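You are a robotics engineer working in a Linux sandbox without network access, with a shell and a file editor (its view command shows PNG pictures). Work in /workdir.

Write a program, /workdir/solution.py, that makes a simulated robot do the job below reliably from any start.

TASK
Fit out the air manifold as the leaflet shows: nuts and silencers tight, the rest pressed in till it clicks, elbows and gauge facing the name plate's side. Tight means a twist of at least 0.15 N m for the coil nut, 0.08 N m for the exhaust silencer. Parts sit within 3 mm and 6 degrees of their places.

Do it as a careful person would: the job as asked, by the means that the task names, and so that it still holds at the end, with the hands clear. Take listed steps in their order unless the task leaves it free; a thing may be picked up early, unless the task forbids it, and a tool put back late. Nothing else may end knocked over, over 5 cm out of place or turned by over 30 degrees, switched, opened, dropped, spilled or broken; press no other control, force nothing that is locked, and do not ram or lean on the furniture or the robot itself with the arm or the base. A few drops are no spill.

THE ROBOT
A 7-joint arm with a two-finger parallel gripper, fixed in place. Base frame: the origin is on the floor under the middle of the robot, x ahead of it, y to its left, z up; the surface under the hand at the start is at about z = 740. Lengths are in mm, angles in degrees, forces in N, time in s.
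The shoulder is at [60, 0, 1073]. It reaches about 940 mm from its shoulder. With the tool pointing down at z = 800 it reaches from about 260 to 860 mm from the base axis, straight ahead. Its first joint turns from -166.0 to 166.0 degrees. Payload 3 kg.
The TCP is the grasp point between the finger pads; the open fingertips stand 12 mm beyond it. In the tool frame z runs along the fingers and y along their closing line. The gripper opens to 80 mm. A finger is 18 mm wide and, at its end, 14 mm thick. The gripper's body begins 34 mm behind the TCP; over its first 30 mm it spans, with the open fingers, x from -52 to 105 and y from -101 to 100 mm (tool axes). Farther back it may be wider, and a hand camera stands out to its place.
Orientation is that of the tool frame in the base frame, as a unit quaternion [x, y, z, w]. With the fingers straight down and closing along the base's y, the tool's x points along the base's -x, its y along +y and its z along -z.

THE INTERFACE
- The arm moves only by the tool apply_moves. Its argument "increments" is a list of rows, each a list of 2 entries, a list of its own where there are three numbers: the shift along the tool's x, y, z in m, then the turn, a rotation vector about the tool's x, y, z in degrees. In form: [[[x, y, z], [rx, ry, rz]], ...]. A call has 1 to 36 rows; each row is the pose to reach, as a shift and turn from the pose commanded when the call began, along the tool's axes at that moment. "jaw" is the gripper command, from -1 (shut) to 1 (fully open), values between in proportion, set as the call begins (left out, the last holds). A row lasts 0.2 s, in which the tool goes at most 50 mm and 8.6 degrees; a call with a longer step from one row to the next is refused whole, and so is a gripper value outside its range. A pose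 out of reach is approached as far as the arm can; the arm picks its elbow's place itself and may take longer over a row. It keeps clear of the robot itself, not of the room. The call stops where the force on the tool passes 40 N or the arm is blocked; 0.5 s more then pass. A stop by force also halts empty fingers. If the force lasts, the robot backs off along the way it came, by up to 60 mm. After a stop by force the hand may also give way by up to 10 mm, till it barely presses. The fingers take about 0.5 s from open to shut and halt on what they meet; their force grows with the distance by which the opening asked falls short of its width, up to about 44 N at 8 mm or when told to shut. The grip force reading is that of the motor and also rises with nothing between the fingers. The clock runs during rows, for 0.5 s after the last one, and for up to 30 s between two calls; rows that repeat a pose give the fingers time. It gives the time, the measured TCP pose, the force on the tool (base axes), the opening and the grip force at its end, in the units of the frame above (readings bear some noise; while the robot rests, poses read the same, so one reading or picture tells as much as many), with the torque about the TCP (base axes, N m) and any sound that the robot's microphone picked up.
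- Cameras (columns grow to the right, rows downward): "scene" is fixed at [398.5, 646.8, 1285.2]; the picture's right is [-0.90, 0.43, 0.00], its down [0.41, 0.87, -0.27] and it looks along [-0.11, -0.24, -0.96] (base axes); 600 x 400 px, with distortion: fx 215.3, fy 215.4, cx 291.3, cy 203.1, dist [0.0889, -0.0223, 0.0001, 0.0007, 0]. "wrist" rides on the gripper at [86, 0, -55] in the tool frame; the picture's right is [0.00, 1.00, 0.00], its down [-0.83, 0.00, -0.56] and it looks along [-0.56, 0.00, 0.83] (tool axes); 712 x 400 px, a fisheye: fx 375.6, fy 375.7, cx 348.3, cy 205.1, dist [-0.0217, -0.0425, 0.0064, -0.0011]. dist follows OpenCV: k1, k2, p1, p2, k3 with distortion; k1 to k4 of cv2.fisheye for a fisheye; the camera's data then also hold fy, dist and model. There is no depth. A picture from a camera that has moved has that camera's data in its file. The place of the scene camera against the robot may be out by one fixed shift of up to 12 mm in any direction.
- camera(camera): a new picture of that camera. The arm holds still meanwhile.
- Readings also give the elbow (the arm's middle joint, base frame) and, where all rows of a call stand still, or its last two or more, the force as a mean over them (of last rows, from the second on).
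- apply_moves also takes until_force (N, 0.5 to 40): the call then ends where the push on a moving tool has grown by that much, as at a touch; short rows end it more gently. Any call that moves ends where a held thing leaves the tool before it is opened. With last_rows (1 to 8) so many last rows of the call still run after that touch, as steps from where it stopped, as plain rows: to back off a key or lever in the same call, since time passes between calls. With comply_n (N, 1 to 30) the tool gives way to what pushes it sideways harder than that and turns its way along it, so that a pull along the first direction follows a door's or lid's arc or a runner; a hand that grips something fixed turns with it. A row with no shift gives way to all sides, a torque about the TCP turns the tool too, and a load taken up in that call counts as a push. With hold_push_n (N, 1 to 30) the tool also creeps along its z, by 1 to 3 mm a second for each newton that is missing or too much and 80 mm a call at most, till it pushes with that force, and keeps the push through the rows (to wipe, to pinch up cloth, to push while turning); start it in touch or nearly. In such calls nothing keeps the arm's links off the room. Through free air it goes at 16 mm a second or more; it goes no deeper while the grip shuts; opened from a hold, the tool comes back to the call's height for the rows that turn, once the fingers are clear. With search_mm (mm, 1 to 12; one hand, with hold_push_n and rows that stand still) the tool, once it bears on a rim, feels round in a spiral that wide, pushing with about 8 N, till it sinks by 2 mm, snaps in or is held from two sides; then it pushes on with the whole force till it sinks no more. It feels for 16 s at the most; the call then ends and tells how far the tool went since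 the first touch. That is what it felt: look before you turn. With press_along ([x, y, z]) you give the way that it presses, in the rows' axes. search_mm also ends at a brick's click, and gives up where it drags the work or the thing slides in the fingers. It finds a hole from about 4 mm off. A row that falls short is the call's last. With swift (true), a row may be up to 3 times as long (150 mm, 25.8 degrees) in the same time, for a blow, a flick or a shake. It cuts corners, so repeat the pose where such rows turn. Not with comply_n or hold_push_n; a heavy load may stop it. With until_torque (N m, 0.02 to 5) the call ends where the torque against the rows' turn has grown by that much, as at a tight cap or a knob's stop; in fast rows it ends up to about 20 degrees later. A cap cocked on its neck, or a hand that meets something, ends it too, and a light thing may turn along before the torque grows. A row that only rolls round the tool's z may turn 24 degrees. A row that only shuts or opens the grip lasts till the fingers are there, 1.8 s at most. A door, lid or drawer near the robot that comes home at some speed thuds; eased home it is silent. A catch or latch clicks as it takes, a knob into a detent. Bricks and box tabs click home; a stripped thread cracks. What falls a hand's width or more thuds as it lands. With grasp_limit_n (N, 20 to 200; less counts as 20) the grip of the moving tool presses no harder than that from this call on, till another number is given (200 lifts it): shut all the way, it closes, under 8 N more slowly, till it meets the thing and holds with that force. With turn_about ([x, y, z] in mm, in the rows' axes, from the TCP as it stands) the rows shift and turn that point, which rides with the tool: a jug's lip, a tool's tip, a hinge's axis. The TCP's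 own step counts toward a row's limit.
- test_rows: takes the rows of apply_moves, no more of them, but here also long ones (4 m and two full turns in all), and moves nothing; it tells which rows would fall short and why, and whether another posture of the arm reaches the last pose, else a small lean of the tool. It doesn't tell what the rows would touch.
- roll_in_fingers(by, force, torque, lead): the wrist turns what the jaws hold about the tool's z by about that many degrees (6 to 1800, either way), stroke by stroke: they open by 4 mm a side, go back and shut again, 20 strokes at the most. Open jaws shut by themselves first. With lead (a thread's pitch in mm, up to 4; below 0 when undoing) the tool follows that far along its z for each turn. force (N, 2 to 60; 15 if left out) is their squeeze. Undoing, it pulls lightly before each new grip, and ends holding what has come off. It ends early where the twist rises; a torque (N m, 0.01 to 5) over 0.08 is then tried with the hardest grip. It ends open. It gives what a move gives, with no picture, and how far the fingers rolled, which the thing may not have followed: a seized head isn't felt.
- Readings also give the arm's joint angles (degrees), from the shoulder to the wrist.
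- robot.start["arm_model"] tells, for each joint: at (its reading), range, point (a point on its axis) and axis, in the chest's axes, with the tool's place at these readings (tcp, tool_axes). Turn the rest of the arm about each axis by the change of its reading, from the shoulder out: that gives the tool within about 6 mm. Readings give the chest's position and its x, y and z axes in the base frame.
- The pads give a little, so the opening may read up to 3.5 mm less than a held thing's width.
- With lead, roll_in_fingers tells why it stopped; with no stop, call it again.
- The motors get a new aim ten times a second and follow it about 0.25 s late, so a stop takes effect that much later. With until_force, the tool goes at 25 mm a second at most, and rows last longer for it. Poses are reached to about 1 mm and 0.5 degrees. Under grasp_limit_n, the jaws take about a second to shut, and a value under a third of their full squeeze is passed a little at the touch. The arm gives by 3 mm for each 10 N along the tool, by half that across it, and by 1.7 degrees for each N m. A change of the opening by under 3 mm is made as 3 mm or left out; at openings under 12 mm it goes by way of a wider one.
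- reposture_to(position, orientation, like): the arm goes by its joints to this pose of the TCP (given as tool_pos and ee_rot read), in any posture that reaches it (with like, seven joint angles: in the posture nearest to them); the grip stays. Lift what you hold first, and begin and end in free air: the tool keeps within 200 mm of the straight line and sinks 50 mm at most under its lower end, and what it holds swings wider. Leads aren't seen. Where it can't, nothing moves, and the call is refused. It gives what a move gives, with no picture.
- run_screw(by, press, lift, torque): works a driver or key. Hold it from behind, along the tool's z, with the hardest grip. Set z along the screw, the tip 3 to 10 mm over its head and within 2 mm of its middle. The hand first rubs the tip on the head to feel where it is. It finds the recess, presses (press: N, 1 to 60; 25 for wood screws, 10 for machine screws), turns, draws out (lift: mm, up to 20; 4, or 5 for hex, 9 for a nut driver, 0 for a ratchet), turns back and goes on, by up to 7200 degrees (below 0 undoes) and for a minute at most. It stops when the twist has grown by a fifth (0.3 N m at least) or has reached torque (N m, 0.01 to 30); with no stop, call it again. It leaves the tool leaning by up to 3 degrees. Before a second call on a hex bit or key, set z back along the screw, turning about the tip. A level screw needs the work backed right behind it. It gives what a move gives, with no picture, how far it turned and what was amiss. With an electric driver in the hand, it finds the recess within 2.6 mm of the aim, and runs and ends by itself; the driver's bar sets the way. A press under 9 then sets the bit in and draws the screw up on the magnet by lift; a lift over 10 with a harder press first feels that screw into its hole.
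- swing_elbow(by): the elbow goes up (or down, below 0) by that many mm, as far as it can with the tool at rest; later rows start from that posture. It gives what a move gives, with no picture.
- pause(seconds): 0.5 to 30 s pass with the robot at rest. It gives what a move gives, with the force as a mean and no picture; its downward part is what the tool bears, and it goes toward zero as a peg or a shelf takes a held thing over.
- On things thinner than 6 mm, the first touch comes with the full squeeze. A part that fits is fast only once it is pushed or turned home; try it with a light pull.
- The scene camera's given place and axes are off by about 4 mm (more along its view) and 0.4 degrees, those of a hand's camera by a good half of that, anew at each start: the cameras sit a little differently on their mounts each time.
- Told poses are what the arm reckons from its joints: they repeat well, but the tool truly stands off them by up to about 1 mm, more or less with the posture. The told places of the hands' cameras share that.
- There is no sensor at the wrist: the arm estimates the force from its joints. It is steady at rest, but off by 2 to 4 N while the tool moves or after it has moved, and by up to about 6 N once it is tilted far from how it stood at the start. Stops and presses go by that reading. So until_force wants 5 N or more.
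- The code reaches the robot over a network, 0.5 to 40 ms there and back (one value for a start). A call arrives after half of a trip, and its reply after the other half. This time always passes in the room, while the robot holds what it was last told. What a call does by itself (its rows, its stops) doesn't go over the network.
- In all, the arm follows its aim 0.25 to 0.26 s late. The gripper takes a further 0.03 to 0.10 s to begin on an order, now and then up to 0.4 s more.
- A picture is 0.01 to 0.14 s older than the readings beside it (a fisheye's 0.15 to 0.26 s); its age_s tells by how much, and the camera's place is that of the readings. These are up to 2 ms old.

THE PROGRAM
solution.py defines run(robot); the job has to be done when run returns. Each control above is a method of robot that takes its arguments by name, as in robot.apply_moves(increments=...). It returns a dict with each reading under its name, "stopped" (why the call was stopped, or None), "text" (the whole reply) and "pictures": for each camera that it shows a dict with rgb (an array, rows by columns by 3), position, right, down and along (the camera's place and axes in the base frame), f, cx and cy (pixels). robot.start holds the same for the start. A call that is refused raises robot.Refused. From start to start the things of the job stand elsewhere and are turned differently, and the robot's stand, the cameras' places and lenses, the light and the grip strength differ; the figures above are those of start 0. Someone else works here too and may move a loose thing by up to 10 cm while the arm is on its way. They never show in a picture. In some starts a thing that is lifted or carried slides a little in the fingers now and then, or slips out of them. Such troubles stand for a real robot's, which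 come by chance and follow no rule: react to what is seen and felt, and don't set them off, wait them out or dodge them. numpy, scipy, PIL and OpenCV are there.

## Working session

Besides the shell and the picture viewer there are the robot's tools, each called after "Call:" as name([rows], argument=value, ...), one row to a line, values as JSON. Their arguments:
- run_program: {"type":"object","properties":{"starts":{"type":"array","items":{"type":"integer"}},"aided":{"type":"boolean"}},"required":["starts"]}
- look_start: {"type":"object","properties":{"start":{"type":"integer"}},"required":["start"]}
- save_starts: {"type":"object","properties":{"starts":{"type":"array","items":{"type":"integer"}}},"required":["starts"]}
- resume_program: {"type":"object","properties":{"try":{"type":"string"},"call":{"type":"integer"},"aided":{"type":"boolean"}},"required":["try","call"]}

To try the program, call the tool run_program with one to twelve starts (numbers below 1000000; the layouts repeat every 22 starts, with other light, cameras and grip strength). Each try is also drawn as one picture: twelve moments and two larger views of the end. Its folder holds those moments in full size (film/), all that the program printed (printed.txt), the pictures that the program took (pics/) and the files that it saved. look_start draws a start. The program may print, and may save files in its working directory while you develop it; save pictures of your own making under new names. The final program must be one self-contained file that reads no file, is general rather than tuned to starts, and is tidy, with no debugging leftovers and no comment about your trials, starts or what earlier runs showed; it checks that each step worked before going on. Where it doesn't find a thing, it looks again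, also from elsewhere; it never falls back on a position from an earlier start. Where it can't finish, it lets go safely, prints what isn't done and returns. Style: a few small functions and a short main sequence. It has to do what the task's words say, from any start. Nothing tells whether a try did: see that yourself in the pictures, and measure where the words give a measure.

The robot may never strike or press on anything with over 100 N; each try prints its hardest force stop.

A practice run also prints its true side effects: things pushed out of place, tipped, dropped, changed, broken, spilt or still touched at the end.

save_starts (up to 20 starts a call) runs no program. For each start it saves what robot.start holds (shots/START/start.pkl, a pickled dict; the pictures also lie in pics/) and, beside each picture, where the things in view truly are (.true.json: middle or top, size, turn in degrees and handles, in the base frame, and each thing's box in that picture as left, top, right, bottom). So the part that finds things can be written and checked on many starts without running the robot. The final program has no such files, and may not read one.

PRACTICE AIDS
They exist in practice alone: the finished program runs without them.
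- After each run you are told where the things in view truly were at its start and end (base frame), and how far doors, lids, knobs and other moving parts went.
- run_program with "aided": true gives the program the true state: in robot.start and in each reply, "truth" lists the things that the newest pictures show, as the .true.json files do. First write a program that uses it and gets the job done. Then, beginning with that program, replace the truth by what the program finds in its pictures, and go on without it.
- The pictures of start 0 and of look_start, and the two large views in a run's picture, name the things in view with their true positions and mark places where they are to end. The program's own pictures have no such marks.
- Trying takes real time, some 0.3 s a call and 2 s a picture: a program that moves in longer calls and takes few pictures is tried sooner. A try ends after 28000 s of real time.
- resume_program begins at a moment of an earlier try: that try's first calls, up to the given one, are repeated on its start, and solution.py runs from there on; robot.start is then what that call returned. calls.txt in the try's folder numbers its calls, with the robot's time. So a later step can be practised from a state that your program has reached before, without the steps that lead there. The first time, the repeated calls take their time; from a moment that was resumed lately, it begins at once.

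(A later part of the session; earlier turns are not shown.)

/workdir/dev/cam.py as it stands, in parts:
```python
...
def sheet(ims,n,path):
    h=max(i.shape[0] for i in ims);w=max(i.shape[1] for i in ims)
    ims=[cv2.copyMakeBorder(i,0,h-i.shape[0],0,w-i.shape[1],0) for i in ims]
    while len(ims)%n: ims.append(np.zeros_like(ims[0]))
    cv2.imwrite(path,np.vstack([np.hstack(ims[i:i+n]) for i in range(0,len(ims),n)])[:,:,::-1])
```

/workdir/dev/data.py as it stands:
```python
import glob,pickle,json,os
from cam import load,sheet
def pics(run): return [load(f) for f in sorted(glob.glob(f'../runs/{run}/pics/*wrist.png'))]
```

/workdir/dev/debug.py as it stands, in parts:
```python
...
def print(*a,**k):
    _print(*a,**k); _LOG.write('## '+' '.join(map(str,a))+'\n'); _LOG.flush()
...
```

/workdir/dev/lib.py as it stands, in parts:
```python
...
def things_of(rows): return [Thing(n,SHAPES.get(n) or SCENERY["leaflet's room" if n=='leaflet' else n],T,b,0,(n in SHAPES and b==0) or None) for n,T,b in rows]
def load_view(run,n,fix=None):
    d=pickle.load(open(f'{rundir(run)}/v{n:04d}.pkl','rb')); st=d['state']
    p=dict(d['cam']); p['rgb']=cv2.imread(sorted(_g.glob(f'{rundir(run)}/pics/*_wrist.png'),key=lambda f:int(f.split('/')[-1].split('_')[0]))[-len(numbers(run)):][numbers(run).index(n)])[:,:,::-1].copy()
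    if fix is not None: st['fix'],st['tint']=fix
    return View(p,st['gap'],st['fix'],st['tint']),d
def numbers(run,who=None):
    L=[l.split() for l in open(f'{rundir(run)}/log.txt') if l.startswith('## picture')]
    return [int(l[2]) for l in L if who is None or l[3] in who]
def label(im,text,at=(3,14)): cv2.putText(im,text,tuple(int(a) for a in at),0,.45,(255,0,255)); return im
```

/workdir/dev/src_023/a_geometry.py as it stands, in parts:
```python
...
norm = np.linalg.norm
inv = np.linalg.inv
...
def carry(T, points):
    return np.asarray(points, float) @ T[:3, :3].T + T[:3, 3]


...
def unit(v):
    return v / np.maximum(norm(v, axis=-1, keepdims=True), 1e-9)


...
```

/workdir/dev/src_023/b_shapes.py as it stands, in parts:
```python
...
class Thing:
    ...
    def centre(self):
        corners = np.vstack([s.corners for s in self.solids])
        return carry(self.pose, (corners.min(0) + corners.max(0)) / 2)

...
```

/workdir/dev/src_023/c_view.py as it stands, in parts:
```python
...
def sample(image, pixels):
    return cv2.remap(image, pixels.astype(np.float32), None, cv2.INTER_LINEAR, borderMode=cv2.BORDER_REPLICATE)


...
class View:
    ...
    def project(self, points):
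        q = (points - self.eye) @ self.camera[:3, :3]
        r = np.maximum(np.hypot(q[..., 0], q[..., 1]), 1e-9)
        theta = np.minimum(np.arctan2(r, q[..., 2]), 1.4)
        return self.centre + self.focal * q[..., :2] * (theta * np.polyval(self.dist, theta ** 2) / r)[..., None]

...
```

Call:
run_program(starts=[104,105,106,107,108,109])

```text
start 104: the program ran to its end; ended at 2507 s after 1001 calls; force stops 0; side effects: none; picture: runs/027_start104/film.png
truly, at the start (base frame, mm): manifold block middle [491.0, 449.0, 777.0], turned -45.0 degrees; solenoid coil middle [640.0, 436.0, 756.0], turned -2.0 degrees; solenoid coil middle [632.0, 174.0, 756.0], turned -111.0 degrees; solenoid coil middle [664.0, 19.0, 756.0], turned 76.0 degrees; coil nut middle [515.0, 113.0, 746.0], turned -77.0 degrees; coil plug middle [703.0, 369.0, 753.0], turned -137.0 degrees; elbow fitting middle [384.0, 759.0, 747.0], turned -138.0 degrees; blanking cap middle [376.0, 392.0, 747.0], turned 71.0 degrees; coil nut middle [579.0, 138.0, 746.0], turned -145.0 degrees; coil plug middle [562.0, 221.0, 753.0], turned 146.0 degrees; elbow fitting middle [398.0, 358.0, 747.0], turned 3.0 degrees; blanking cap middle [158.0, 556.0, 747.0], turned 45.0 degrees; coil nut middle [354.0, 182.0, 746.0], turned 9.0 degrees; coil plug middle [703.0, 150.0, 753.0], turned -84.0 degrees; elbow fitting middle [223.0, 494.0, 747.0], turned 8.0 degrees; blanking cap middle [366.0, 693.0, 747.0], turned -59.0 degrees
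truly, at the end (base frame, mm): manifold block middle [492.0, 449.0, 777.0], turned -45.0 degrees; solenoid coil middle [467.0, 514.0, 790.0], turned -45.0 degrees; solenoid coil middle [512.0, 469.0, 790.0], turned -44.0 degrees; solenoid coil middle [558.0, 424.0, 790.0], turned -45.0 degrees; coil nut middle [456.0, 504.0, 812.0], turned 19.0 degrees; elbow fitting middle [501.0, 391.0, 779.0], turned -45.0 degrees; blanking cap middle [484.0, 419.0, 775.0], turned 62.0 degrees; coil nut middle [502.0, 458.0, 812.0], turned -33.0 degrees; coil plug middle [526.0, 483.0, 798.0], turned -45.0 degrees; elbow fitting middle [456.0, 436.0, 779.0], turned -45.0 degrees; blanking cap middle [439.0, 464.0, 775.0], turned 155.0 degrees; coil nut middle [547.0, 413.0, 812.0], turned 55.0 degrees; coil plug middle [481.0, 528.0, 798.0], turned -45.0 degrees; elbow fitting middle [411.0, 481.0, 779.0], turned -45.0 degrees; blanking cap middle [530.0, 374.0, 775.0], turned 155.0 degrees; pressure gauge middle [409.0, 532.0, 794.0], turned -45.0 degrees
survey 88.1 cpu 43 fix [ 1.6 -3.   1.4 -0.2  0.1 -0.1] parts 18 {}
Stopped: the gauge does not face the name plate's side. Still to be fitted: nothing.
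end t 2507.2 cpu 276 calls 1000

start 105: the program ran to its end; ended at 2674 s after 1057 calls; force stops 0; side effects: none; picture: runs/027_start105/film.png
truly, at the start (base frame, mm): manifold block middle [431.0, 452.0, 777.0], turned 31.0 degrees; solenoid coil middle [671.0, 178.0, 756.0], turned 163.0 degrees; solenoid coil middle [514.0, 183.0, 756.0], turned 92.0 degrees; solenoid coil middle [732.0, 78.0, 756.0], turned -123.0 degrees; coil nut middle [528.0, 378.0, 746.0], turned -130.0 degrees; coil plug middle [614.0, 445.0, 753.0], turned -111.0 degrees; elbow fitting middle [295.0, 518.0, 747.0], turned -127.0 degrees; blanking cap middle [226.0, 809.0, 747.0], turned 29.0 degrees; coil nut middle [695.0, 16.0, 746.0], turned 53.0 degrees; coil plug middle [556.0, 295.0, 753.0], turned 135.0 degrees; elbow fitting middle [136.0, 773.0, 747.0], turned -9.0 degrees; blanking cap middle [424.0, 607.0, 747.0], turned -153.0 degrees; coil nut middle [620.0, 232.0, 746.0], turned 108.0 degrees; coil plug middle [573.0, 80.0, 753.0], turned 125.0 degrees; elbow fitting middle [100.0, 519.0, 747.0], turned -108.0 degrees; blanking cap middle [451.0, 681.0, 747.0], turned 176.0 degrees
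truly, at the end (base frame, mm): manifold block middle [431.0, 452.0, 777.0], turned 30.0 degrees; solenoid coil middle [417.0, 478.0, 790.0], turned 30.0 degrees; solenoid coil middle [472.0, 510.0, 790.0], turned 30.0 degrees; solenoid coil middle [362.0, 445.0, 790.0], turned 30.0 degrees; coil nut middle [479.0, 497.0, 812.0], turned -59.0 degrees; coil plug middle [462.0, 527.0, 797.0], turned 30.0 degrees; elbow fitting middle [490.0, 447.0, 779.0], turned 31.0 degrees; blanking cap middle [403.0, 406.0, 775.0], turned 63.0 degrees; coil nut middle [424.0, 465.0, 812.0], turned 106.0 degrees; coil plug middle [407.0, 495.0, 798.0], turned 30.0 degrees; elbow fitting middle [380.0, 383.0, 779.0], turned 31.0 degrees; blanking cap middle [513.0, 471.0, 775.0], turned 133.0 degrees; coil nut middle [369.0, 432.0, 812.0], turned 90.0 degrees; coil plug middle [352.0, 462.0, 798.0], turned 30.0 degrees; elbow fitting middle [435.0, 415.0, 779.0], turned 31.0 degrees; blanking cap middle [458.0, 438.0, 775.0], turned -118.0 degrees
survey 84.4 cpu 39 fix [-0.3  0.5 -0.4 -0.3 -0.1  0.2] parts 18 {}
Trying again: there is no room to grip the cap.
Trying again: the cap was not gripped as meant.
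The manifold is fitted out.
end t 2673.9 cpu 360 calls 1057

start 106: the program ran to its end; ended at 2621 s after 1044 calls; force stops 0; side effects: none; picture: runs/027_start106/film.png
truly, at the start (base frame, mm): manifold block middle [475.0, 395.0, 777.0], turned 70.0 degrees; solenoid coil middle [700.0, -4.0, 756.0], turned -8.0 degrees; solenoid coil middle [797.0, 75.0, 756.0], turned 26.0 degrees; solenoid coil middle [535.0, 168.0, 756.0], turned -19.0 degrees; coil nut middle [623.0, 236.0, 746.0], turned 42.0 degrees; coil plug middle [789.0, 364.0, 753.0], turned 115.0 degrees; elbow fitting middle [435.0, 657.0, 747.0], turned 179.0 degrees; blanking cap middle [241.0, 529.0, 747.0], turned -108.0 degrees; coil nut middle [700.0, 90.0, 746.0], turned 60.0 degrees; coil plug middle [721.0, 180.0, 753.0], turned -8.0 degrees; elbow fitting middle [602.0, 553.0, 747.0], turned -34.0 degrees; blanking cap middle [338.0, 483.0, 747.0], turned -67.0 degrees; coil nut middle [677.0, 247.0, 746.0], turned 66.0 degrees; coil plug middle [870.0, 340.0, 753.0], turned 60.0 degrees; elbow fitting middle [388.0, 512.0, 747.0], turned -125.0 degrees; blanking cap middle [230.0, 449.0, 747.0], turned -17.0 degrees
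truly, at the end (base frame, mm): manifold block middle [473.0, 396.0, 777.0], turned 70.0 degrees; solenoid coil middle [446.0, 406.0, 790.0], turned 70.0 degrees; solenoid coil middle [468.0, 466.0, 790.0], turned 69.0 degrees; solenoid coil middle [424.0, 346.0, 790.0], turned 70.0 degrees; coil nut middle [460.0, 401.0, 812.0], turned 127.0 degrees; coil plug middle [405.0, 353.0, 798.0], turned 70.0 degrees; elbow fitting middle [499.0, 369.0, 779.0], turned 70.0 degrees; blanking cap middle [480.0, 342.0, 775.0], turned 119.0 degrees; coil nut middle [482.0, 461.0, 812.0], turned 120.0 degrees; coil plug middle [427.0, 413.0, 798.0], turned 70.0 degrees; blanking cap middle [525.0, 462.0, 775.0], turned 119.0 degrees; coil nut middle [437.0, 341.0, 812.0], turned 88.0 degrees; coil plug middle [450.0, 473.0, 798.0], turned 70.0 degrees; elbow fitting middle [477.0, 309.0, 779.0], turned 69.0 degrees; pressure gauge middle [432.0, 286.0, 794.0], turned 70.0 degrees; exhaust silencer middle [492.0, 514.0, 786.0], turned -125.0 degrees
survey 80.7 cpu 49 fix [ 1.6  2.1  4.7 -0.1  0.2  0.2] parts 18 {}
The manifold is fitted out.
end t 2621.3 cpu 371 calls 1044

start 107: the program ran to its end; ended at 2554 s after 1009 calls; force stops 0; side effects: none; picture: runs/027_start107/film.png
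truly, at the start (base frame, mm): manifold block middle [475.0, 423.0, 777.0], turned -39.0 degrees; solenoid coil middle [626.0, 52.0, 756.0], turned -122.0 degrees; solenoid coil middle [525.0, 112.0, 756.0], turned 82.0 degrees; solenoid coil middle [340.0, 143.0, 756.0], turned 111.0 degrees; coil nut middle [583.0, 209.0, 746.0], turned 155.0 degrees; coil plug middle [452.0, 244.0, 753.0], turned 117.0 degrees; elbow fitting middle [155.0, 469.0, 759.0], turned 137.0 degrees; blanking cap middle [160.0, 793.0, 747.0], turned 127.0 degrees; coil nut middle [807.0, 195.0, 746.0], turned 32.0 degrees; coil plug middle [653.0, -39.0, 753.0], turned 114.0 degrees; elbow fitting middle [355.0, 396.0, 747.0], turned 41.0 degrees; blanking cap middle [402.0, 347.0, 747.0], turned -6.0 degrees; coil nut middle [666.0, 320.0, 746.0], turned 155.0 degrees; coil plug middle [491.0, 190.0, 753.0], turned 98.0 degrees; elbow fitting middle [284.0, 363.0, 747.0], turned 31.0 degrees; blanking cap middle [342.0, 310.0, 747.0], turned 140.0 degrees
truly, at the end (base frame, mm): manifold block middle [476.0, 423.0, 777.0], turned -40.0 degrees; solenoid coil middle [445.0, 486.0, 790.0], turned -39.0 degrees; solenoid coil middle [494.0, 445.0, 790.0], turned -40.0 degrees; solenoid coil middle [544.0, 405.0, 790.0], turned -40.0 degrees; coil nut middle [484.0, 434.0, 812.0], turned -85.0 degrees; coil plug middle [457.0, 501.0, 798.0], turned -39.0 degrees; elbow fitting middle [392.0, 448.0, 779.0], turned -40.0 degrees; blanking cap middle [471.0, 393.0, 775.0], turned 30.0 degrees; coil plug middle [507.0, 460.0, 798.0], turned -40.0 degrees; elbow fitting middle [491.0, 366.0, 779.0], turned -40.0 degrees; blanking cap middle [521.0, 352.0, 775.0], turned 42.0 degrees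; coil nut middle [435.0, 474.0, 812.0], turned -58.0 degrees; coil plug middle [556.0, 420.0, 798.0], turned -39.0 degrees; elbow fitting middle [442.0, 407.0, 779.0], turned -39.0 degrees; blanking cap middle [422.0, 433.0, 775.0], turned 21.0 degrees; pressure gauge middle [385.0, 497.0, 794.0], turned -39.0 degrees
survey 83.4 cpu 49 fix [-0.4  0.   2.4  0.  -0.   0. ] parts 18 {}
Trying again: the silencer was not gripped as meant.
Stopped: the gauge does not face the name plate's side. Still to be fitted: nothing.
end t 2553.8 cpu 337 calls 1009

start 108: the program ran to its end; ended at 3191 s after 1390 calls; force stops 1, the hardest at 40 N; side effects: none; picture: runs/027_start108/film.png
truly, at the start (base frame, mm): manifold block middle [340.0, 329.0, 777.0], turned 136.0 degrees; solenoid coil middle [748.0, 111.0, 756.0], turned 19.0 degrees; solenoid coil middle [701.0, 42.0, 756.0], turned 104.0 degrees; solenoid coil middle [603.0, 208.0, 756.0], turned -133.0 degrees; coil nut middle [386.0, 449.0, 746.0], turned -94.0 degrees; coil plug middle [458.0, 484.0, 753.0], turned -114.0 degrees; elbow fitting middle [168.0, 510.0, 747.0], turned -82.0 degrees; blanking cap middle [370.0, 574.0, 747.0], turned -92.0 degrees; coil nut middle [593.0, 141.0, 746.0], turned -170.0 degrees; coil plug middle [603.0, 455.0, 753.0], turned 43.0 degrees; elbow fitting middle [328.0, 481.0, 747.0], turned -32.0 degrees; blanking cap middle [481.0, 596.0, 747.0], turned -113.0 degrees; coil nut middle [839.0, 242.0, 746.0], turned 128.0 degrees; coil plug middle [476.0, 95.0, 753.0], turned -88.0 degrees; elbow fitting middle [103.0, 847.0, 747.0], turned -35.0 degrees; blanking cap middle [64.0, 483.0, 747.0], turned -4.0 degrees
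truly, at the end (base frame, mm): manifold block middle [338.0, 326.0, 777.0], turned 136.0 degrees; solenoid coil middle [272.0, 349.0, 790.0], turned 137.0 degrees; solenoid coil middle [365.0, 261.0, 790.0], turned 137.0 degrees; solenoid coil middle [318.0, 305.0, 790.0], turned 136.0 degrees; coil nut middle [375.0, 272.0, 812.0], turned -136.0 degrees; coil plug middle [259.0, 335.0, 798.0], turned 136.0 degrees; elbow fitting middle [373.0, 340.0, 779.0], turned 137.0 degrees; blanking cap middle [391.0, 312.0, 775.0], turned -23.0 degrees; coil nut middle [329.0, 316.0, 812.0], turned -62.0 degrees; coil plug middle [351.0, 247.0, 798.0], turned 136.0 degrees; elbow fitting middle [327.0, 384.0, 779.0], turned 137.0 degrees; coil nut middle [282.0, 360.0, 812.0], turned 96.0 degrees; coil plug middle [304.0, 291.0, 798.0], turned 137.0 degrees; elbow fitting middle [420.0, 296.0, 779.0], turned 136.0 degrees; blanking cap middle [344.0, 356.0, 775.0], turned 18.0 degrees; pressure gauge middle [423.0, 246.0, 794.0], turned 136.0 degrees
survey 81.8 cpu 46 fix [-2.   0.1  5.6 -0.2 -0.   0. ] parts 18 {}
Trying again: the coil slipped out of the fingers.
Trying again: the nut slipped out of the fingers.
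Trying again: the plug slipped out of the fingers.
Trying again: the gauge slipped out of the fingers.
Trying again: the gauge does not lie as it did.
Trying again: the gauge does not sit in the fingers as meant.
Trying again: no gauge was found.
Trying again: the gauge does not lie as it did.
Trying again: the gauge did not click.
Trying again: the gauge does not lie as it did.
Trying again: there is no room to grip the gauge.
Trying again: there is no room to grip the gauge.
The manifold is fitted out.
end t 3190.8 cpu 458 calls 1390

start 109: the program ran to its end; ended at 2637 s after 1063 calls; force stops 0; side effects: none; picture: runs/027_start109/film.png
truly, at the start (base frame, mm): manifold block middle [471.0, 341.0, 777.0], turned -42.0 degrees; solenoid coil middle [295.0, 323.0, 756.0], turned -47.0 degrees; solenoid coil middle [555.0, 503.0, 756.0], turned -86.0 degrees; solenoid coil middle [579.0, 84.0, 756.0], turned 66.0 degrees; coil nut middle [329.0, 200.0, 746.0], turned -169.0 degrees; coil plug middle [881.0, 256.0, 753.0], turned -146.0 degrees; elbow fitting middle [122.0, 432.0, 747.0], turned 91.0 degrees; blanking cap middle [322.0, 468.0, 747.0], turned -67.0 degrees; coil nut middle [451.0, 191.0, 746.0], turned 55.0 degrees; coil plug middle [786.0, 452.0, 753.0], turned -24.0 degrees; elbow fitting middle [367.0, 540.0, 747.0], turned 64.0 degrees; blanking cap middle [202.0, 350.0, 747.0], turned -31.0 degrees; coil nut middle [658.0, 124.0, 746.0], turned 104.0 degrees; coil plug middle [508.0, 154.0, 753.0], turned -69.0 degrees; elbow fitting middle [321.0, 693.0, 747.0], turned -125.0 degrees; blanking cap middle [505.0, 554.0, 747.0], turned -146.0 degrees
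truly, at the end (base frame, mm): manifold block middle [471.0, 341.0, 777.0], turned -42.0 degrees; solenoid coil middle [491.0, 362.0, 790.0], turned -42.0 degrees; solenoid coil middle [444.0, 405.0, 790.0], turned -43.0 degrees; solenoid coil middle [538.0, 319.0, 790.0], turned -43.0 degrees; coil nut middle [433.0, 394.0, 812.0], turned -148.0 degrees; coil plug middle [457.0, 420.0, 798.0], turned -42.0 degrees; elbow fitting middle [436.0, 326.0, 779.0], turned -42.0 degrees; blanking cap middle [466.0, 311.0, 775.0], turned 157.0 degrees; coil nut middle [528.0, 308.0, 812.0], turned -164.0 degrees; coil plug middle [552.0, 333.0, 798.0], turned -42.0 degrees; elbow fitting middle [389.0, 369.0, 779.0], turned -42.0 degrees; blanking cap middle [418.0, 354.0, 775.0], turned 24.0 degrees; coil nut middle [481.0, 351.0, 812.0], turned -154.0 degrees; coil plug middle [504.0, 377.0, 797.0], turned -43.0 degrees; elbow fitting middle [484.0, 283.0, 779.0], turned -42.0 degrees; pressure gauge middle [385.0, 419.0, 794.0], turned -42.0 degrees
survey 84.4 cpu 44 fix [ 1.3  2.3  2.  -0.2  0.1 -0.1] parts 18 {}
Trying again: the silencer does not lie as it did.
Trying again: there is no room to grip the plug.
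Trying again: there is no room to grip the plug.
The manifold is fitted out.
end t 2637.4 cpu 328 calls 1064
```

```bash
cd /workdir/dev && cat > t_dial.py <<'E'
from lib import *
ims=[]
for r in sorted(_g.glob(f'../runs/{sys.argv[1]}_*')):
    run=r.split('/')[-1]; n=numbers(run)[-1]; v,d=load_view(run,n); g=things_of(d['state']['fitted'])[-1]
    towards, steps = unit(carry(inv(g.pose), v.eye) - 33 * Z)[1], np.arange(-11, 12.0)
    face = np.stack(np.broadcast_arrays(steps, 10 * np.sign(towards), 33 + steps[:, None]), -1)
    grey = sample(v.rgb, v.project(carry(g.pose, face))).mean(-1)
    m=np.median(abs(grey - cv2.GaussianBlur(grey, (0, 0), 2.5)))
    im=v.rgb.copy(); im[:138,:138]=cv2.resize(grey,(138,138),interpolation=cv2.INTER_NEAREST)[...,None]
    ims.append(label(im,f'{run} tow {towards:.2f} print {m:.1f} mean {grey.mean():.0f}')); print(run,round(towards,2),round(m,2),grey.mean().round(),norm(v.eye-g.centre()).round())
sheet(ims,2,'/tmp/a.png')
E
python3 t_dial.py 027
```

```text
Traceback (most recent call last):
  File "/workdir/dev/t_dial.py", line 3, in <module>
    for r in sorted(_g.glob(f'../runs/{sys.argv[1]}_*')):
                    ^^
NameError: name '_g' is not defined
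```

View /tmp/a.png

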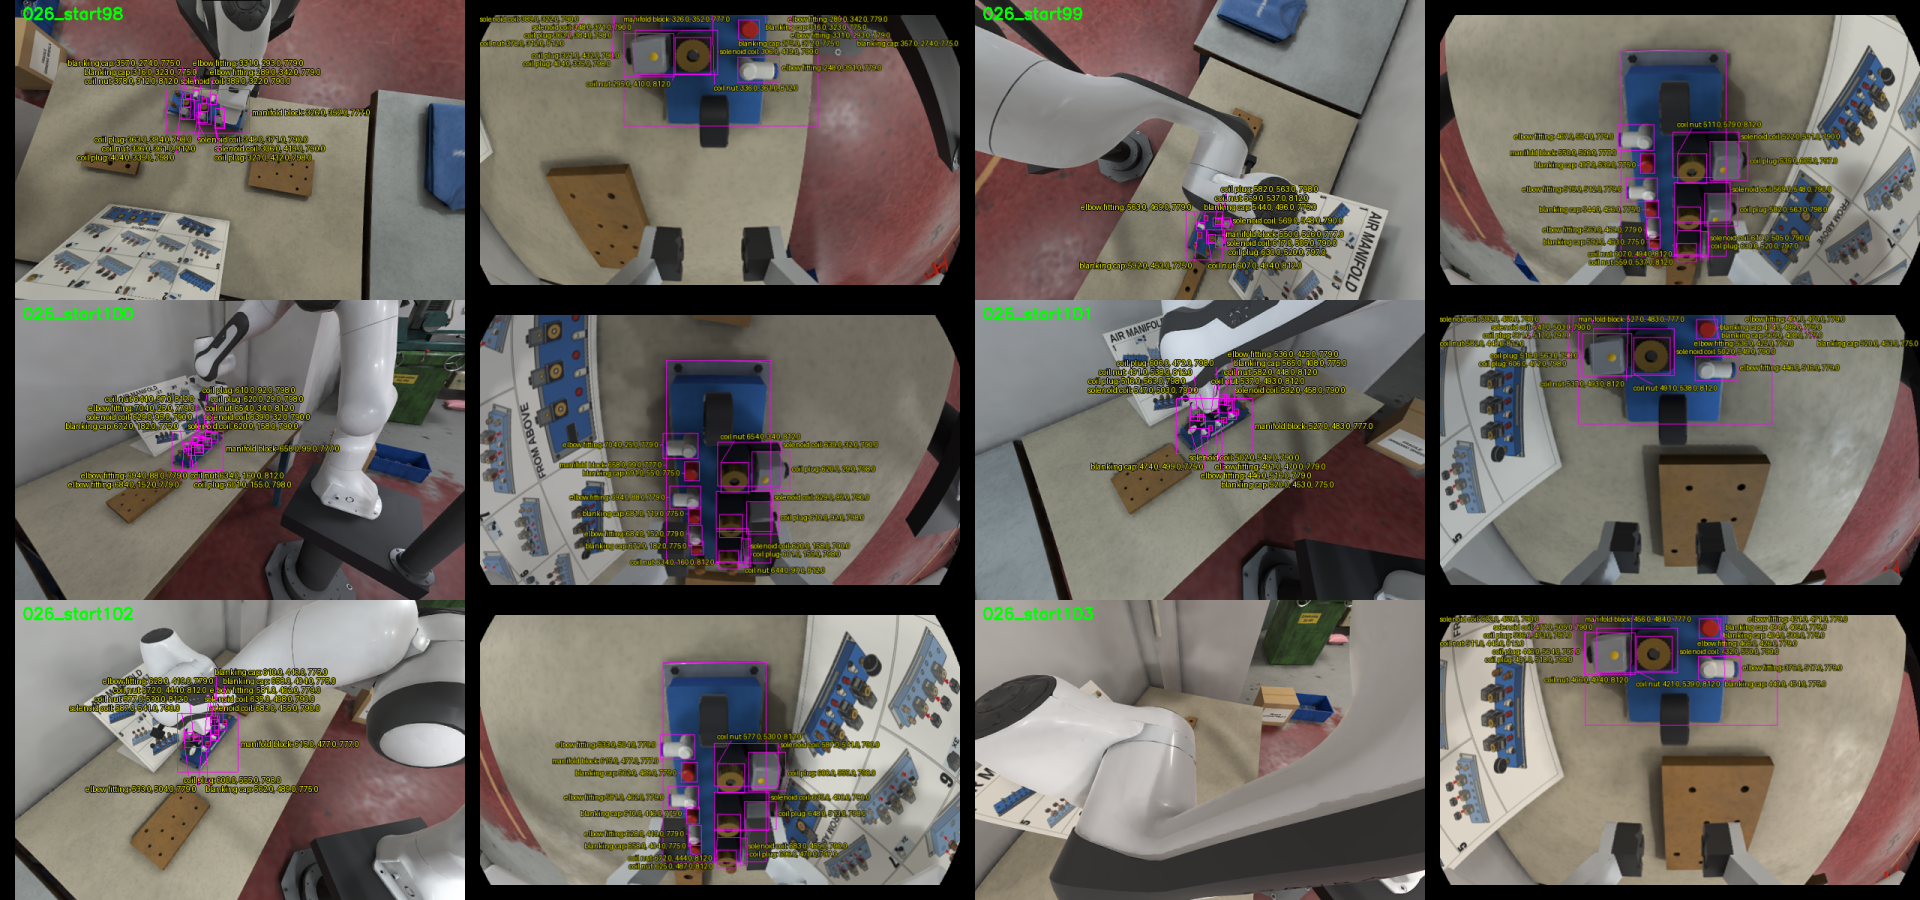

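```bash
cd /workdir/dev && sed -i 's/^from lib import \*/from lib import *\nimport glob as _g/' t_dial.py && python3 t_dial.py 027 && python3 -c "
import cv2; a=cv2.imread('/tmp/a.png'); print(a.shape)"
```

```text
027_start104 -0.6 0.89 52.0 218.0
027_start105 -0.58 6.04 125.0 217.0
027_start106 0.6 0.51 22.0 215.0
027_start107 -0.59 0.8 60.0 215.0
027_start108 0.6 0.53 48.0 213.0
027_start109 -0.58 9.4 175.0 214.0
(1200, 1424, 3)
```

View /tmp/a.png

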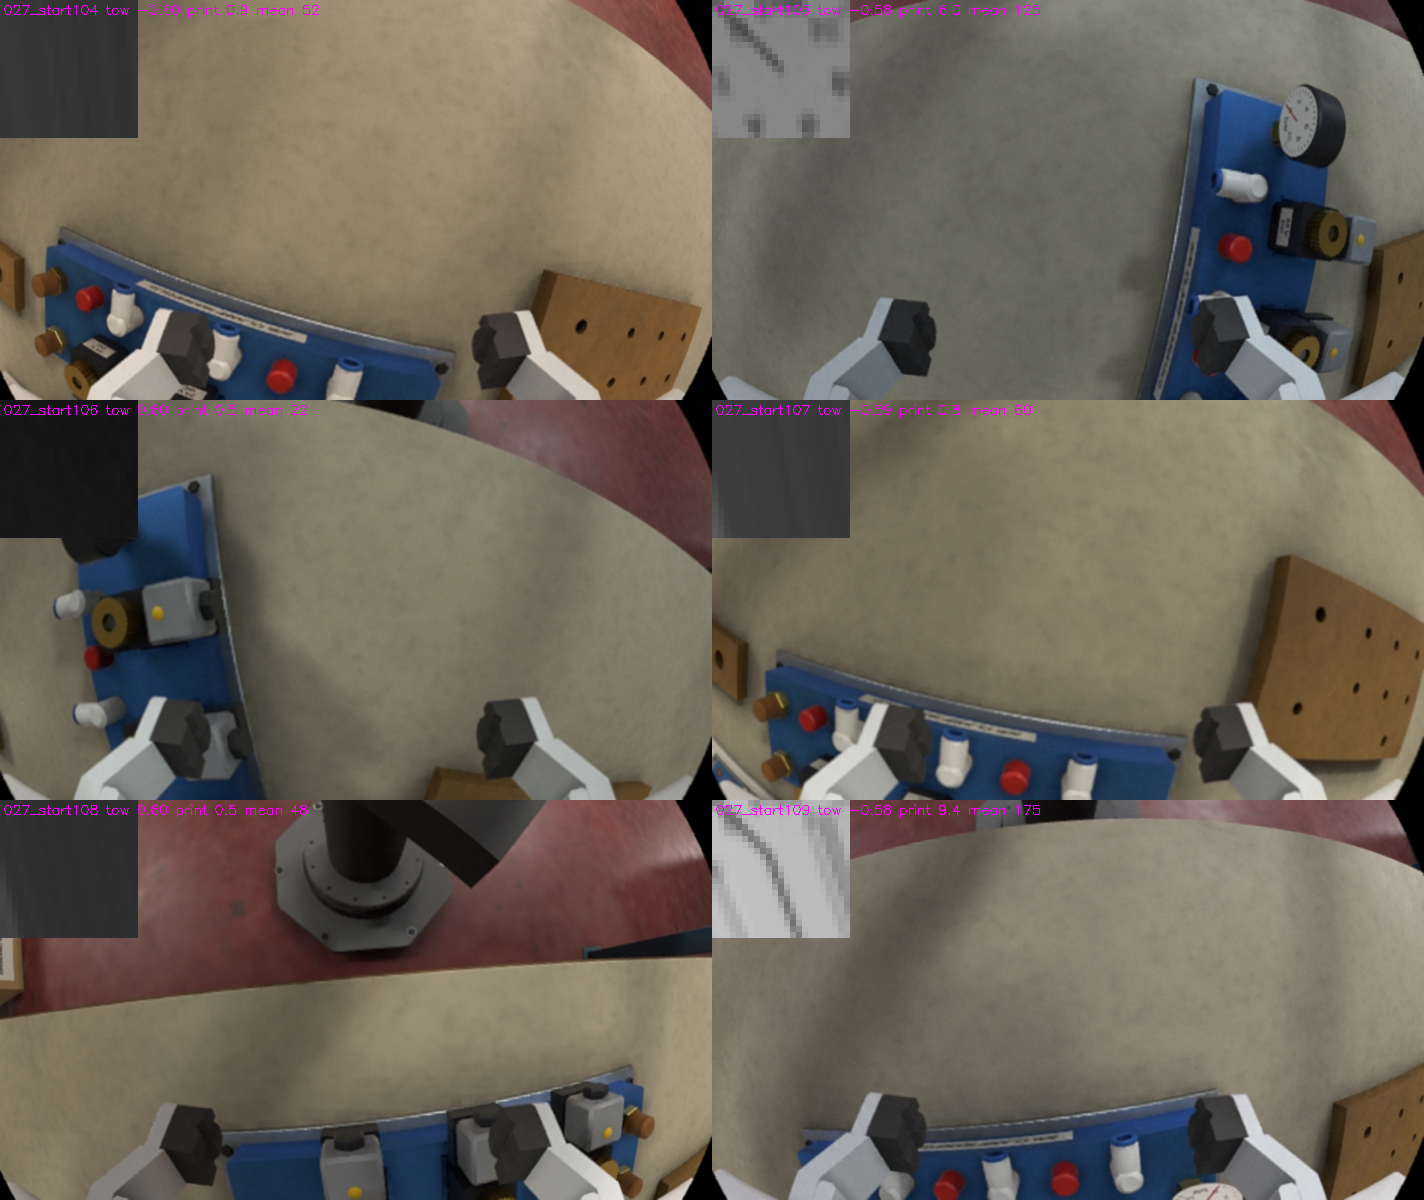

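```bash
cd /workdir && n=$(grep -n "gauge slipped" runs/027_start108/log.txt | cut -d: -f1); sed -n "$((n-22)),\$p" runs/027_start108/log.txt | sed 's/joints allow a turn[^|]*|\?//; s/stops so far: 1, the hardest at 40 N//' | grep -v "swing<<\|grip<travel\|_picture<\|go_straight<" | cut -c1-190 | head -230
```

```text
## picture 1041 sight
##   fit sight gauge tool axes [-0.1  0.   0.1] [ 0.1 -0.1 -0. ] agree 0.74
##   fit sight rack tool axes [ 0.5 -0.   0.2] [-0. -0.  0.] agree 0.81
1042 t2521.2 move<insert<stand_in_rack [285.4, 631.5, 813.5] F[-0.1, 1.8, -0.3] gap 39.2 q7 44 
1043 t2523.1 move<insert<stand_in_rack [285.0, 631.7, 795.0] F[-0.3, 0.9, 2.3] gap 39.2 q7 44 
1044 t2524.0 move<grip<let_go [284.9, 631.7, 794.0] F[-0.4, 1.1, 0.6] gap 45.1 q7 44 
1045 t2525.5 move<let_go<stand_in_rack [284.8, 631.3, 839.4] F[-0.4, 2.6, 0.3] gap 45.1 q7 45 
## MOVE gauge [279.1 633.  779.7] -> block [422.9 245.4 773.1] w 20 lean 0 0 cost 0.6 cpu 298
## picture 1051 take
##   make_out gauge [279.1 633.  760.1] -> ('same', array([-0.6,  0.3,  0.6,  1.3, -0.2, -0. ]))
1052 t2536.0 move<take<take [277.8, 632.6, 854.2] F[1.5, 1.2, 0.3] gap 30.0 q7 -4 
1053 t2538.7 move<take<take [277.8, 632.9, 799.3] F[0.6, 0.1, -1.2] gap 30.0 q7 -4 
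1054 t2539.6 move<grip<take [277.8, 632.8, 799.3] F[0.9, 0.2, -1.4] gap 20.0 q7 -4 
## Trying again: the gauge slipped out of the fingers.
## picture 1059 look_down_at
##   found gauge [277.7 624.6 775.8] [-0.9  0.   0.4]
## MOVE gauge [277.7 624.6 775.8] -> rack [156.1 665.6 760.1] w 20 lean 10 -58 cost 0.7 cpu 307
## picture 1064 take
##   make_out gauge [277.7 624.6 760.1] -> ('coil', array([277.5, 621.3, 776.1]), array([ 0.,  0., -1.]))
## Trying again: the gauge does not lie as it did.
## picture 1068 look_down_at
##   make_out coil [277.5 621.3 760.1] -> ('gauge', array([271.5, 617.1, 775.8]), array([0.9, 0. , 0.4]))
## MOVE gauge [271.5 617.1 775.8] -> rack [279.1 633.  760.1] w 20 lean 0 -68 cost 0.6 cpu 315
## picture 1072 take
##   make_out gauge [271.5 617.1 760.1] -> ('same', array([0.7, 0. , 0. , 0. , 0. , 2.1]))
1073 t2580.5 move<take<take [276.0, 632.3, 839.8] F[-0.7, 1.5, -0.2] gap 30.0 q7 -177 
1074 t2583.2 move<take<take [275.6, 631.9, 784.6] F[-0.6, -0.3, -0.7] gap 30.0 q7 -177 
1075 t2584.1 move<grip<take [275.6, 631.9, 784.9] F[-0.4, 0.3, -0.4] gap 20.0 q7 -177 
## picture 1081 sight
##   fit sight gauge tool axes [ 4.8 -0.8 -1. ] [-1.   0.  -0.2] agree 0.17
## Trying again: the gauge does not sit in the fingers as meant.
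1086 t2609.8 move<lay_down<free_the_hand [131.1, 481.3, 791.7] F[-0.7, 2.0, -1.8] gap 20.0 q7 -22 
1087 t2610.7 move<grip<let_go [131.1, 481.3, 791.8] F[-0.7, 1.9, -1.2] gap 25.2 q7 -22 
1088 t2612.2 move<let_go<lay_down [130.6, 481.2, 837.0] F[-2.1, 1.1, -1.7] gap 25.2 q7 -24 
## picture 1092 look_down_at
##   make_out gauge [133.4 479.4 740. ] -> ('nut', array([116.8, 497.9, 751.3]), array([-1.,  0., -0.]))
##   found nut [109.2 498.5 746. ] [ 0. -0.  1.]
## picture 1095 look_down_at
## picture 1098 look_down_at
## picture 1102 look_down_at
## picture 1105 look_down_at
## picture 1109 look_down_at
## picture 1112 look_down_at
## picture 1115 look_down_at
## picture 1119 look_down_at
## picture 1122 look_down_at
## picture 1126 look_down_at
## picture 1134 look_down_at
## picture 1138 look_down_at
## picture 1141 look_down_at
## picture 1145 look_down_at
## picture 1153 look_down_at
## picture 1157 look_down_at
## picture 1161 look_down_at
## picture 1165 look_down_at
## picture 1168 look_down_at
## picture 1172 look_down_at
## Trying again: no gauge was found.
## picture 1175 look_down_at
## picture 1178 look_down_at
## picture 1182 look_down_at
## picture 1188 look_down_at
##   found elbow [188.8 441.1 755. ] [-0. -1.  0.]
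## picture 1191 look_down_at
## picture 1194 look_down_at
## picture 1197 look_down_at
## picture 1205 look_down_at
## picture 1209 look_down_at
##   make_out nut [115.9 499.  740. ] -> None
##   make_out elbow [188.8 441.1 740. ] -> None
## picture 1213 look_down_at
##   make_out nut [109.2 498.5 740. ] -> ('nut', array([122.9, 501.7, 751.3]), array([-1.,  0., -0.]))
## picture 1216 look_down_at
## picture 1219 look_down_at
##   make_out nut [122.9 501.7 740. ] -> None
## picture 1222 look_down_at
##   found gauge [108.7 492.3 755.7] [0.9 0.  0.4]
## MOVE gauge [108.7 492.3 755.7] -> rack [221.1 659.9 760.1] w 20 lean -35 33 cost 0.9 cpu 372
## picture 1226 take
##   make_out gauge [108.7 492.3 740. ] -> ('silencer', array([113.5, 497.4, 756.5]), array([ 0., -0., -1.]))
## Trying again: the gauge does not lie as it did.
## picture 1230 look_down_at
##   make_out silencer [113.5 497.4 740. ] -> ('gauge', array([111.2, 494.9, 755.7]), array([ 0.9, -0. ,  0.4]))
## MOVE gauge [111.2 494.9 755.7] -> rack [156.1 665.6 760.1] w 20 lean -30 38 cost 0.9 cpu 382
## picture 1234 take
##   make_out gauge [111.2 494.9 740. ] -> ('same', array([ 2. ,  2.4, -0. , -0. , -0. ,  4.6]))
1235 t2882.7 move<take<take [97.8, 503.2, 819.0] F[0.2, 1.7, -0.8] gap 29.6 q7 -35 
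1236 t2885.6 move<take<take [98.2, 503.6, 764.8] F[-0.3, 1.2, 0.0] gap 29.6 q7 -32 
1237 t2886.5 move<grip<take [98.2, 503.6, 764.5] F[-0.3, 1.2, 0.0] gap 20.0 q7 -32 
## picture 1242 sight
##   fit sight gauge tool axes [-1.6 -0.3  2.2] [-1.   0.  -0.2] agree 0.41
##   fit sight gauge tool axes [-0.8 -0.4  1.8] [-0.8  1.5 -0.2] agree 0.41
##   fit sight gauge tool axes [-0.3 -0.3  1.7] [-0.9  2.6  0.2] agree 0.26
##   fit sight gauge tool axes [-0.4 -0.9 -0.7] [0.  4.5 0.2] agree 0.33
##   fit sight gauge tool axes [-2.1 -0.3 -0.2] [-0.5  4.8 -0. ] agree 0.25
##   fit sight rack tool axes [-1.7 -1.1  2. ] [0.1 0.  0.1] agree 0.80
1243 t2895.6 move<insert<stand_in_rack [158.3, 666.7, 817.8] F[0.8, 1.0, -1.0] gap 20.0 q7 -135 
1244 t2897.5 move<insert<stand_in_rack [158.8, 666.2, 798.3] F[-0.4, 0.7, 0.4] gap 20.0 q7 -136 
1245 t2898.8 move<grip<let_go [158.8, 666.3, 798.5] F[-0.5, 0.8, 1.0] gap 25.2 q7 -136 
1246 t2900.3 move<let_go<stand_in_rack [158.9, 666.4, 843.8] F[0.5, 1.6, -1.2] gap 25.2 q7 -134 
## MOVE gauge [153.3 666.1 779.3] -> block [422.9 245.4 773.1] w 20 lean 0 0 cost 1.8 cpu 384
## picture 1252 take
##   make_out gauge [153.3 666.1 759.7] -> ('same', array([  1.5,   1.6, -10.1,  -0.7,   4.8,   2.8]))
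1253 t2912.5 move<take<take [158.6, 668.2, 853.9] F[-0.1, 2.0, 0.0] gap 30.0 q7 64 
1254 t2915.8 move<take<take [158.6, 668.2, 788.2] F[0.4, 0.9, 0.2] gap 30.0 q7 64 
1255 t2916.7 move<grip<take [158.6, 668.3, 788.4] F[0.5, 1.2, 0.3] gap 20.0 q7 64 
## picture 1261 sight
##   fit sight gauge tool axes [-0.9 -0.2  1.5] [ 0.3 -0.  -0.5] agree 0.43
##   fit sight gauge tool axes [-2.  -0.3  1.5] [ 0.4 -2.  -0.4] agree 0.43
##   fit sight gauge tool axes [-1.1 -0.4 -2.3] [ 0.4  0.4 -0.5] agree 0.44
##   fit sight gauge tool axes [-1.7 -0.3  5.3] [ 0.4 -2.1 -0.2] agree 0.41
##   fit sight gauge tool axes [ 3.5 -0.1 -4. ] [-0.3  7.8  0.4] agree 0.32
##   fit sight block tool axes [-0.3 -0.5 -0.6] [0.  0.  0.2] agree 0.46
1262 t2931.2 move<insert<seat_part [423.7, 245.9, 832.5] F[0.6, 0.7, 0.1] gap 20.0 q7 -109 
1263 t2932.2 move<insert<seat_part [423.9, 246.0, 830.5] F[1.1, 0.8, 0.9] gap 20.0 q7 -109  stopped in row 3: the force on the tool changed by as much as was asked; the commanded pose now li
1264 t2938.1 push<insert<seat_part [424.3, 249.0, 802.4] F[0.0, 0.7, 0.7] gap 20.0 q7 -105  the tool went since the first touch: [0.3, 3.3, -27.9] | stopped in row 8: it sank and bears again
1265 t2940.2 push<press_home<seat_part [424.4, 249.0, 802.3] F[-5.2, -2.4, 16.8] gap 20.0 q7 -105 
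1266 t2942.3 push<press_home<seat_part [424.6, 249.0, 802.3] F[-8.4, -3.9, 26.7] gap 20.0 q7 -105 
1267 t2944.4 push<press_home<seat_part [424.7, 249.0, 802.2] F[-8.1, -3.7, 29.0] gap 20.0 q7 -105 
1268 t2946.5 push<press_home<seat_part [424.8, 249.0, 802.2] F[-9.1, -4.1, 29.0] gap 20.0 q7 -105 
1269 t2948.6 push<press_home<seat_part [425.0, 249.3, 802.2] F[-8.8, -4.0, 29.2] gap 20.0 q7 -105 
## Trying again: the gauge did not click.
1273 t2956.5 move<lay_down<free_the_hand [502.0, 395.2, 795.4] F[0.1, 0.6, -1.4] gap 20.0 q7 -115 
1274 t2957.4 move<grip<let_go [502.3, 395.4, 795.4] F[-1.7, 1.5, -1.2] gap 25.2 q7 -115   | stopped in row 1: the force on the tool passed its limit at 40 N (the readings are from after the 
1275 t2958.9 move<let_go<lay_down [501.7, 394.9, 840.4] F[1.1, 0.7, -0.6] gap 25.2 q7 -114  
## picture 1279 look_down_at
##   fit <genexpr> block tool axes [-1.   1.8 -0.7] [-0.3  0.   0.5] agree 0.50
##   fit <genexpr> block tool axes [0.6 0.4 0.4] [-0.2  0.   0.3] agree 0.07
## picture 1282 look_down_at
##   make_out gauge [501.6 395.2 740. ] -> ('gauge', array([481.6, 379.7, 750.1]), array([-0.,  1.,  0.]))
## MOVE gauge [481.6 379.7 750.1] -> table [475.1 532.  750. ] w 40.5 lean -15 -15 cost 11.3 cpu 399
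## picture 1285 take
##   make_out gauge [481.6 379.7 740. ] -> ('gauge', array([460. , 378.3, 750.1]), array([0., 1., 0.]))
## Trying again: the gauge does not lie as it did.
## MOVE gauge [460.  378.3 750.1] -> table [483.6 470.  750.1] w 40.986017080344055 lean -20 -20 cost 6.3 cpu 406
## picture 1288 take
##   make_out gauge [460.  378.3 740. ] -> ('same', array([-0. ,  0.2,  0. , -0. , -0. ,  0.2]))
1289 t2992.9 move<take<take [464.4, 370.8, 818.6] F[0.9, 0.9, -1.2] gap 51.1 q7 35  
1290 t2995.7 move<take<take [464.8, 371.1, 763.5] F[0.3, 1.3, -0.8] gap 51.1 q7 34  
1291 t2996.6 move<grip<take [464.7, 371.0, 763.4] F[0.3, 1.2, -0.8] gap 38.9 q7 34  
1295 t3003.3 move<lay_down<fit_part [509.7, 482.1, 763.7] F[0.2, 0.6, -0.6] gap 38.9 q7 -10  
1296 t3004.5 move<grip<let_go [509.7, 482.1, 763.7] F[0.2, 0.4, -0.7] gap 44.0 q7 -10  
1297 t3006.1 move<let_go<lay_down [509.8, 481.7, 808.0] F[0.4, 1.8, -2.0] gap 44.0 q7 -10  
## picture 1301 look_down_at
##   make_out gauge [501.1 480.1 740. ] -> ('gauge', array([500.8, 480.6, 750.1]), array([0., 1., 0.]))
## MOVE gauge [500.8 480.6 750.1] -> rack [188.5 630.6 759.6] w 40.5 lean 20 -70 cost 14.2 cpu 419
## picture 1305 take
##   make_out gauge [500.8 480.6 740. ] -> ('same', array([ 0.4,  0.1,  0. , -0. ,  0. ,  0.5]))
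## Trying again: there is no room to grip the gauge.
## MOVE gauge [501.2 480.8 750.1] -> table [483.6 470.  750.1] w 40.5 lean -5 -5 cost 11.3 cpu 424
## picture 1310 take
##   make_out gauge [501.2 480.8 740. ] -> ('same', array([-0.7, -0.3,  0. ,  0. , -0. , -0.4]))
1311 t3043.2 move<take<take [513.4, 487.0, 800.0] F[0.4, 0.8, -0.3] gap 51.1 q7 16  
1312 t3045.5 move<take<take [513.0, 487.3, 754.6] F[-0.6, 2.5, 0.4] gap 51.1 q7 16  
1313 t3046.9 move<grip<take [513.0, 487.2, 754.3] F[-0.7, 2.7, 0.5] gap 39.6 q7 16  
1317 t3052.2 move<lay_down<fit_part [513.6, 486.4, 754.7] F[0.6, 1.9, -1.5] gap 39.6 q7 16  
1318 t3053.1 move<grip<let_go [513.6, 486.5, 754.6] F[0.5, 2.0, -1.0] gap 44.8 q7 16  
1319 t3054.6 move<let_go<lay_down [513.2, 486.6, 799.1] F[1.1, 1.7, -2.0] gap 44.8 q7 16  
## picture 1323 look_down_at
##   make_out gauge [501.1 479.7 740. ] -> ('gauge', array([501.6, 479.5, 750.1]), array([0., 1., 0.]))
## MOVE gauge [501.6 479.5 750.1] -> rack [118.1 701.6 759.7] w 40.5 lean 20 -70 cost 14.1 cpu 434
## picture 1326 take
##   make_out gauge [501.6 479.5 740. ] -> ('same', array([ 0.4,  0.1,  0. , -0. ,  0. ,  0.5]))
## Trying again: there is no room to grip the gauge.
## MOVE gauge [501.9 479.8 750.1] -> table [534.5 409.1 750.1] w 40.5 lean 0 0 cost 11.3 cpu 441
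## picture 1329 take
##   make_out gauge [501.9 479.8 740. ] -> ('same', array([-0.4, -0.1,  0. , -0. ,  0. , -0.4]))
1330 t3082.5 move<take<take [513.4, 486.8, 798.9] F[0.0, 0.7, -1.5] gap 50.7 q7 -161  
1331 t3084.8 move<take<take [513.8, 486.7, 754.7] F[0.8, 0.7, -0.4] gap 50.7 q7 -161  
1332 t3086.2 move<grip<take [513.5, 486.7, 754.1] F[0.8, 0.9, -0.8] gap 39.6 q7 -161  
1337 t3097.8 move<lay_down<fit_part [501.6, 409.4, 753.9] F[0.1, 1.5, 0.1] gap 39.6 q7 43  
1338 t3098.7 move<grip<let_go [501.7, 409.4, 754.0] F[0.0, 1.5, 0.7] gap 44.8 q7 43  
1339 t3100.2 move<let_go<lay_down [501.4, 409.0, 798.6] F[1.2, 0.9, -2.6] gap 44.8 q7 43  
## picture 1343 look_down_at
##   make_out gauge [515.5 409.4 740. ] -> ('gauge', array([516.2, 409.2, 750.1]), array([-0.,  1.,  0.]))
## MOVE gauge [516.2 409.2 750.1] -> rack [118.1 701.6 759.7] w 40.5 lean 25 -65 cost 9.8 cpu 451
## picture 1347 take
##   make_out gauge [516.2 409.2 740. ] -> ('same', array([-0.8, -0.2, -0. ,  0. , -0. , -0.1]))
1348 t3122.4 move<take<take [501.8, 408.9, 801.6] F[0.2, 0.6, -0.9] gap 50.7 q7 90  
1349 t3124.9 move<take<take [501.6, 409.2, 757.1] F[-0.6, 0.2, -0.6] gap 50.7 q7 95  
1350 t3126.3 move<grip<take [501.6, 409.1, 757.1] F[-0.6, 0.2, -0.6] gap 39.2 q7 95  
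## picture 1356 sight
##   fit sight gauge tool axes [-0.4 -0.   0.3] [0. 0. 0.] agree 0.61
##   fit sight rack tool axes [ 0.3 -0.8  0.1] [ 0.2 -0.  -0.1] agree 0.78
1357 t3136.5 move<insert<stand_in_rack [111.8, 703.6, 812.8] F[-0.7, 2.0, -3.1] gap 39.2 q7 -50  
1358 t3138.4 move<insert<stand_in_rack [111.8, 703.9, 794.1] F[-1.9, 1.8, -1.2] gap 39.2 q7 -50  
1359 t3139.6 move<grip<let_go [111.8, 703.9, 794.1] F[-1.9, 2.0, -1.3] gap 45.1 q7 -50  
1360 t3141.1 move<let_go<stand_in_rack [112.2, 703.7, 839.0] F[-0.3, 0.2, -2.1] gap 45.1 q7 -51  
## MOVE gauge [118.4 702.1 779.5] -> block [422.9 245.5 774. ] w 20 lean 0 0 cost 1.2 cpu 453
## picture 1366 take
##   make_out gauge [118.4 702.1 760. ] -> ('same', array([ 1.3,  0.8,  0.3,  2.9, -1.1, -0.3]))
1367 t3152.0 move<take<take [118.4, 700.6, 853.6] F[0.7, 0.7, -2.0] gap 30.0 q7 11  
1368 t3154.7 move<take<take [118.5, 701.4, 799.0] F[1.5, 1.2, -0.8] gap 30.0 q7 11  
1369 t3155.6 move<grip<take [118.5, 701.3, 798.7] F[1.2, 1.3, -0.6] gap 20.0 q7 11  
## picture 1375 sight
##   fit sight gauge tool axes [ 1.9  0.6 -1.3] [-0.6  0.3 -0.1] agree 0.53
##   fit sight gauge tool axes [ 2.5  0.6 -1.3] [-0.6  1.4 -0.1] agree 0.57
##   fit sight gauge tool axes [ 2.6  0.6 -5.2] [-0.6  1.4 -0.1] agree 0.58
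##   fit sight gauge tool axes [2.4 0.6 2.5] [-0.6  1.5 -0.2] agree 0.57
##   fit sight gauge tool axes [ 2.8  0.1 -1.5] [-0.6 -0.5  0.8] agree 0.17
##   fit sight block tool axes [-0.2 -0.6  0.2] [-0.  -0.   0.2] agree 0.46
1376 t3167.6 move<insert<seat_part [421.5, 246.1, 829.6] F[0.6, 0.7, -2.2] gap 20.0 q7 -103  
1377 t3169.7 move<insert<seat_part [421.6, 246.5, 814.7] F[2.1, 0.8, -0.2] gap 20.0 q7 -105   | stopped in row 8: the force on the tool changed by as much as was asked; the commanded pose no
1378 t3176.2 push<press_home<seat_part [422.2, 246.6, 813.9] F[0.9, -2.3, 12.4] gap 20.0 q7 -104  
1379 t3178.3 push<press_home<seat_part [423.3, 245.4, 812.6] F[1.8, -6.0, 17.6] gap 20.0 q7 -105  heard: snap | 
1380 t3180.4 move<grip<let_go [423.5, 245.2, 812.6] F[0.0, 1.6, -1.3] gap 25.2 q7 -106  
1381 t3181.9 move<let_go<seat_part [421.3, 247.1, 850.5] F[1.4, 1.7, -0.4] gap 25.2 q7 -100  
## picture 1383 seat_part
##   fit seat_part gauge tool axes [ 1.2 -0.3 -2.6] [-0.  -1.7  0.2] agree 0.55
##   presence seat_part gauge [0.5, 0.99]
## picture 1388 look_down_at
## The manifold is fitted out.
1389 t3190.8 move<withdraw<run [326.8, 226.8, 949.4] F[0.1, 2.7, -1.3] gap 79.9 q7 0  
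## end t 3190.8 cpu 458 calls 1390
```

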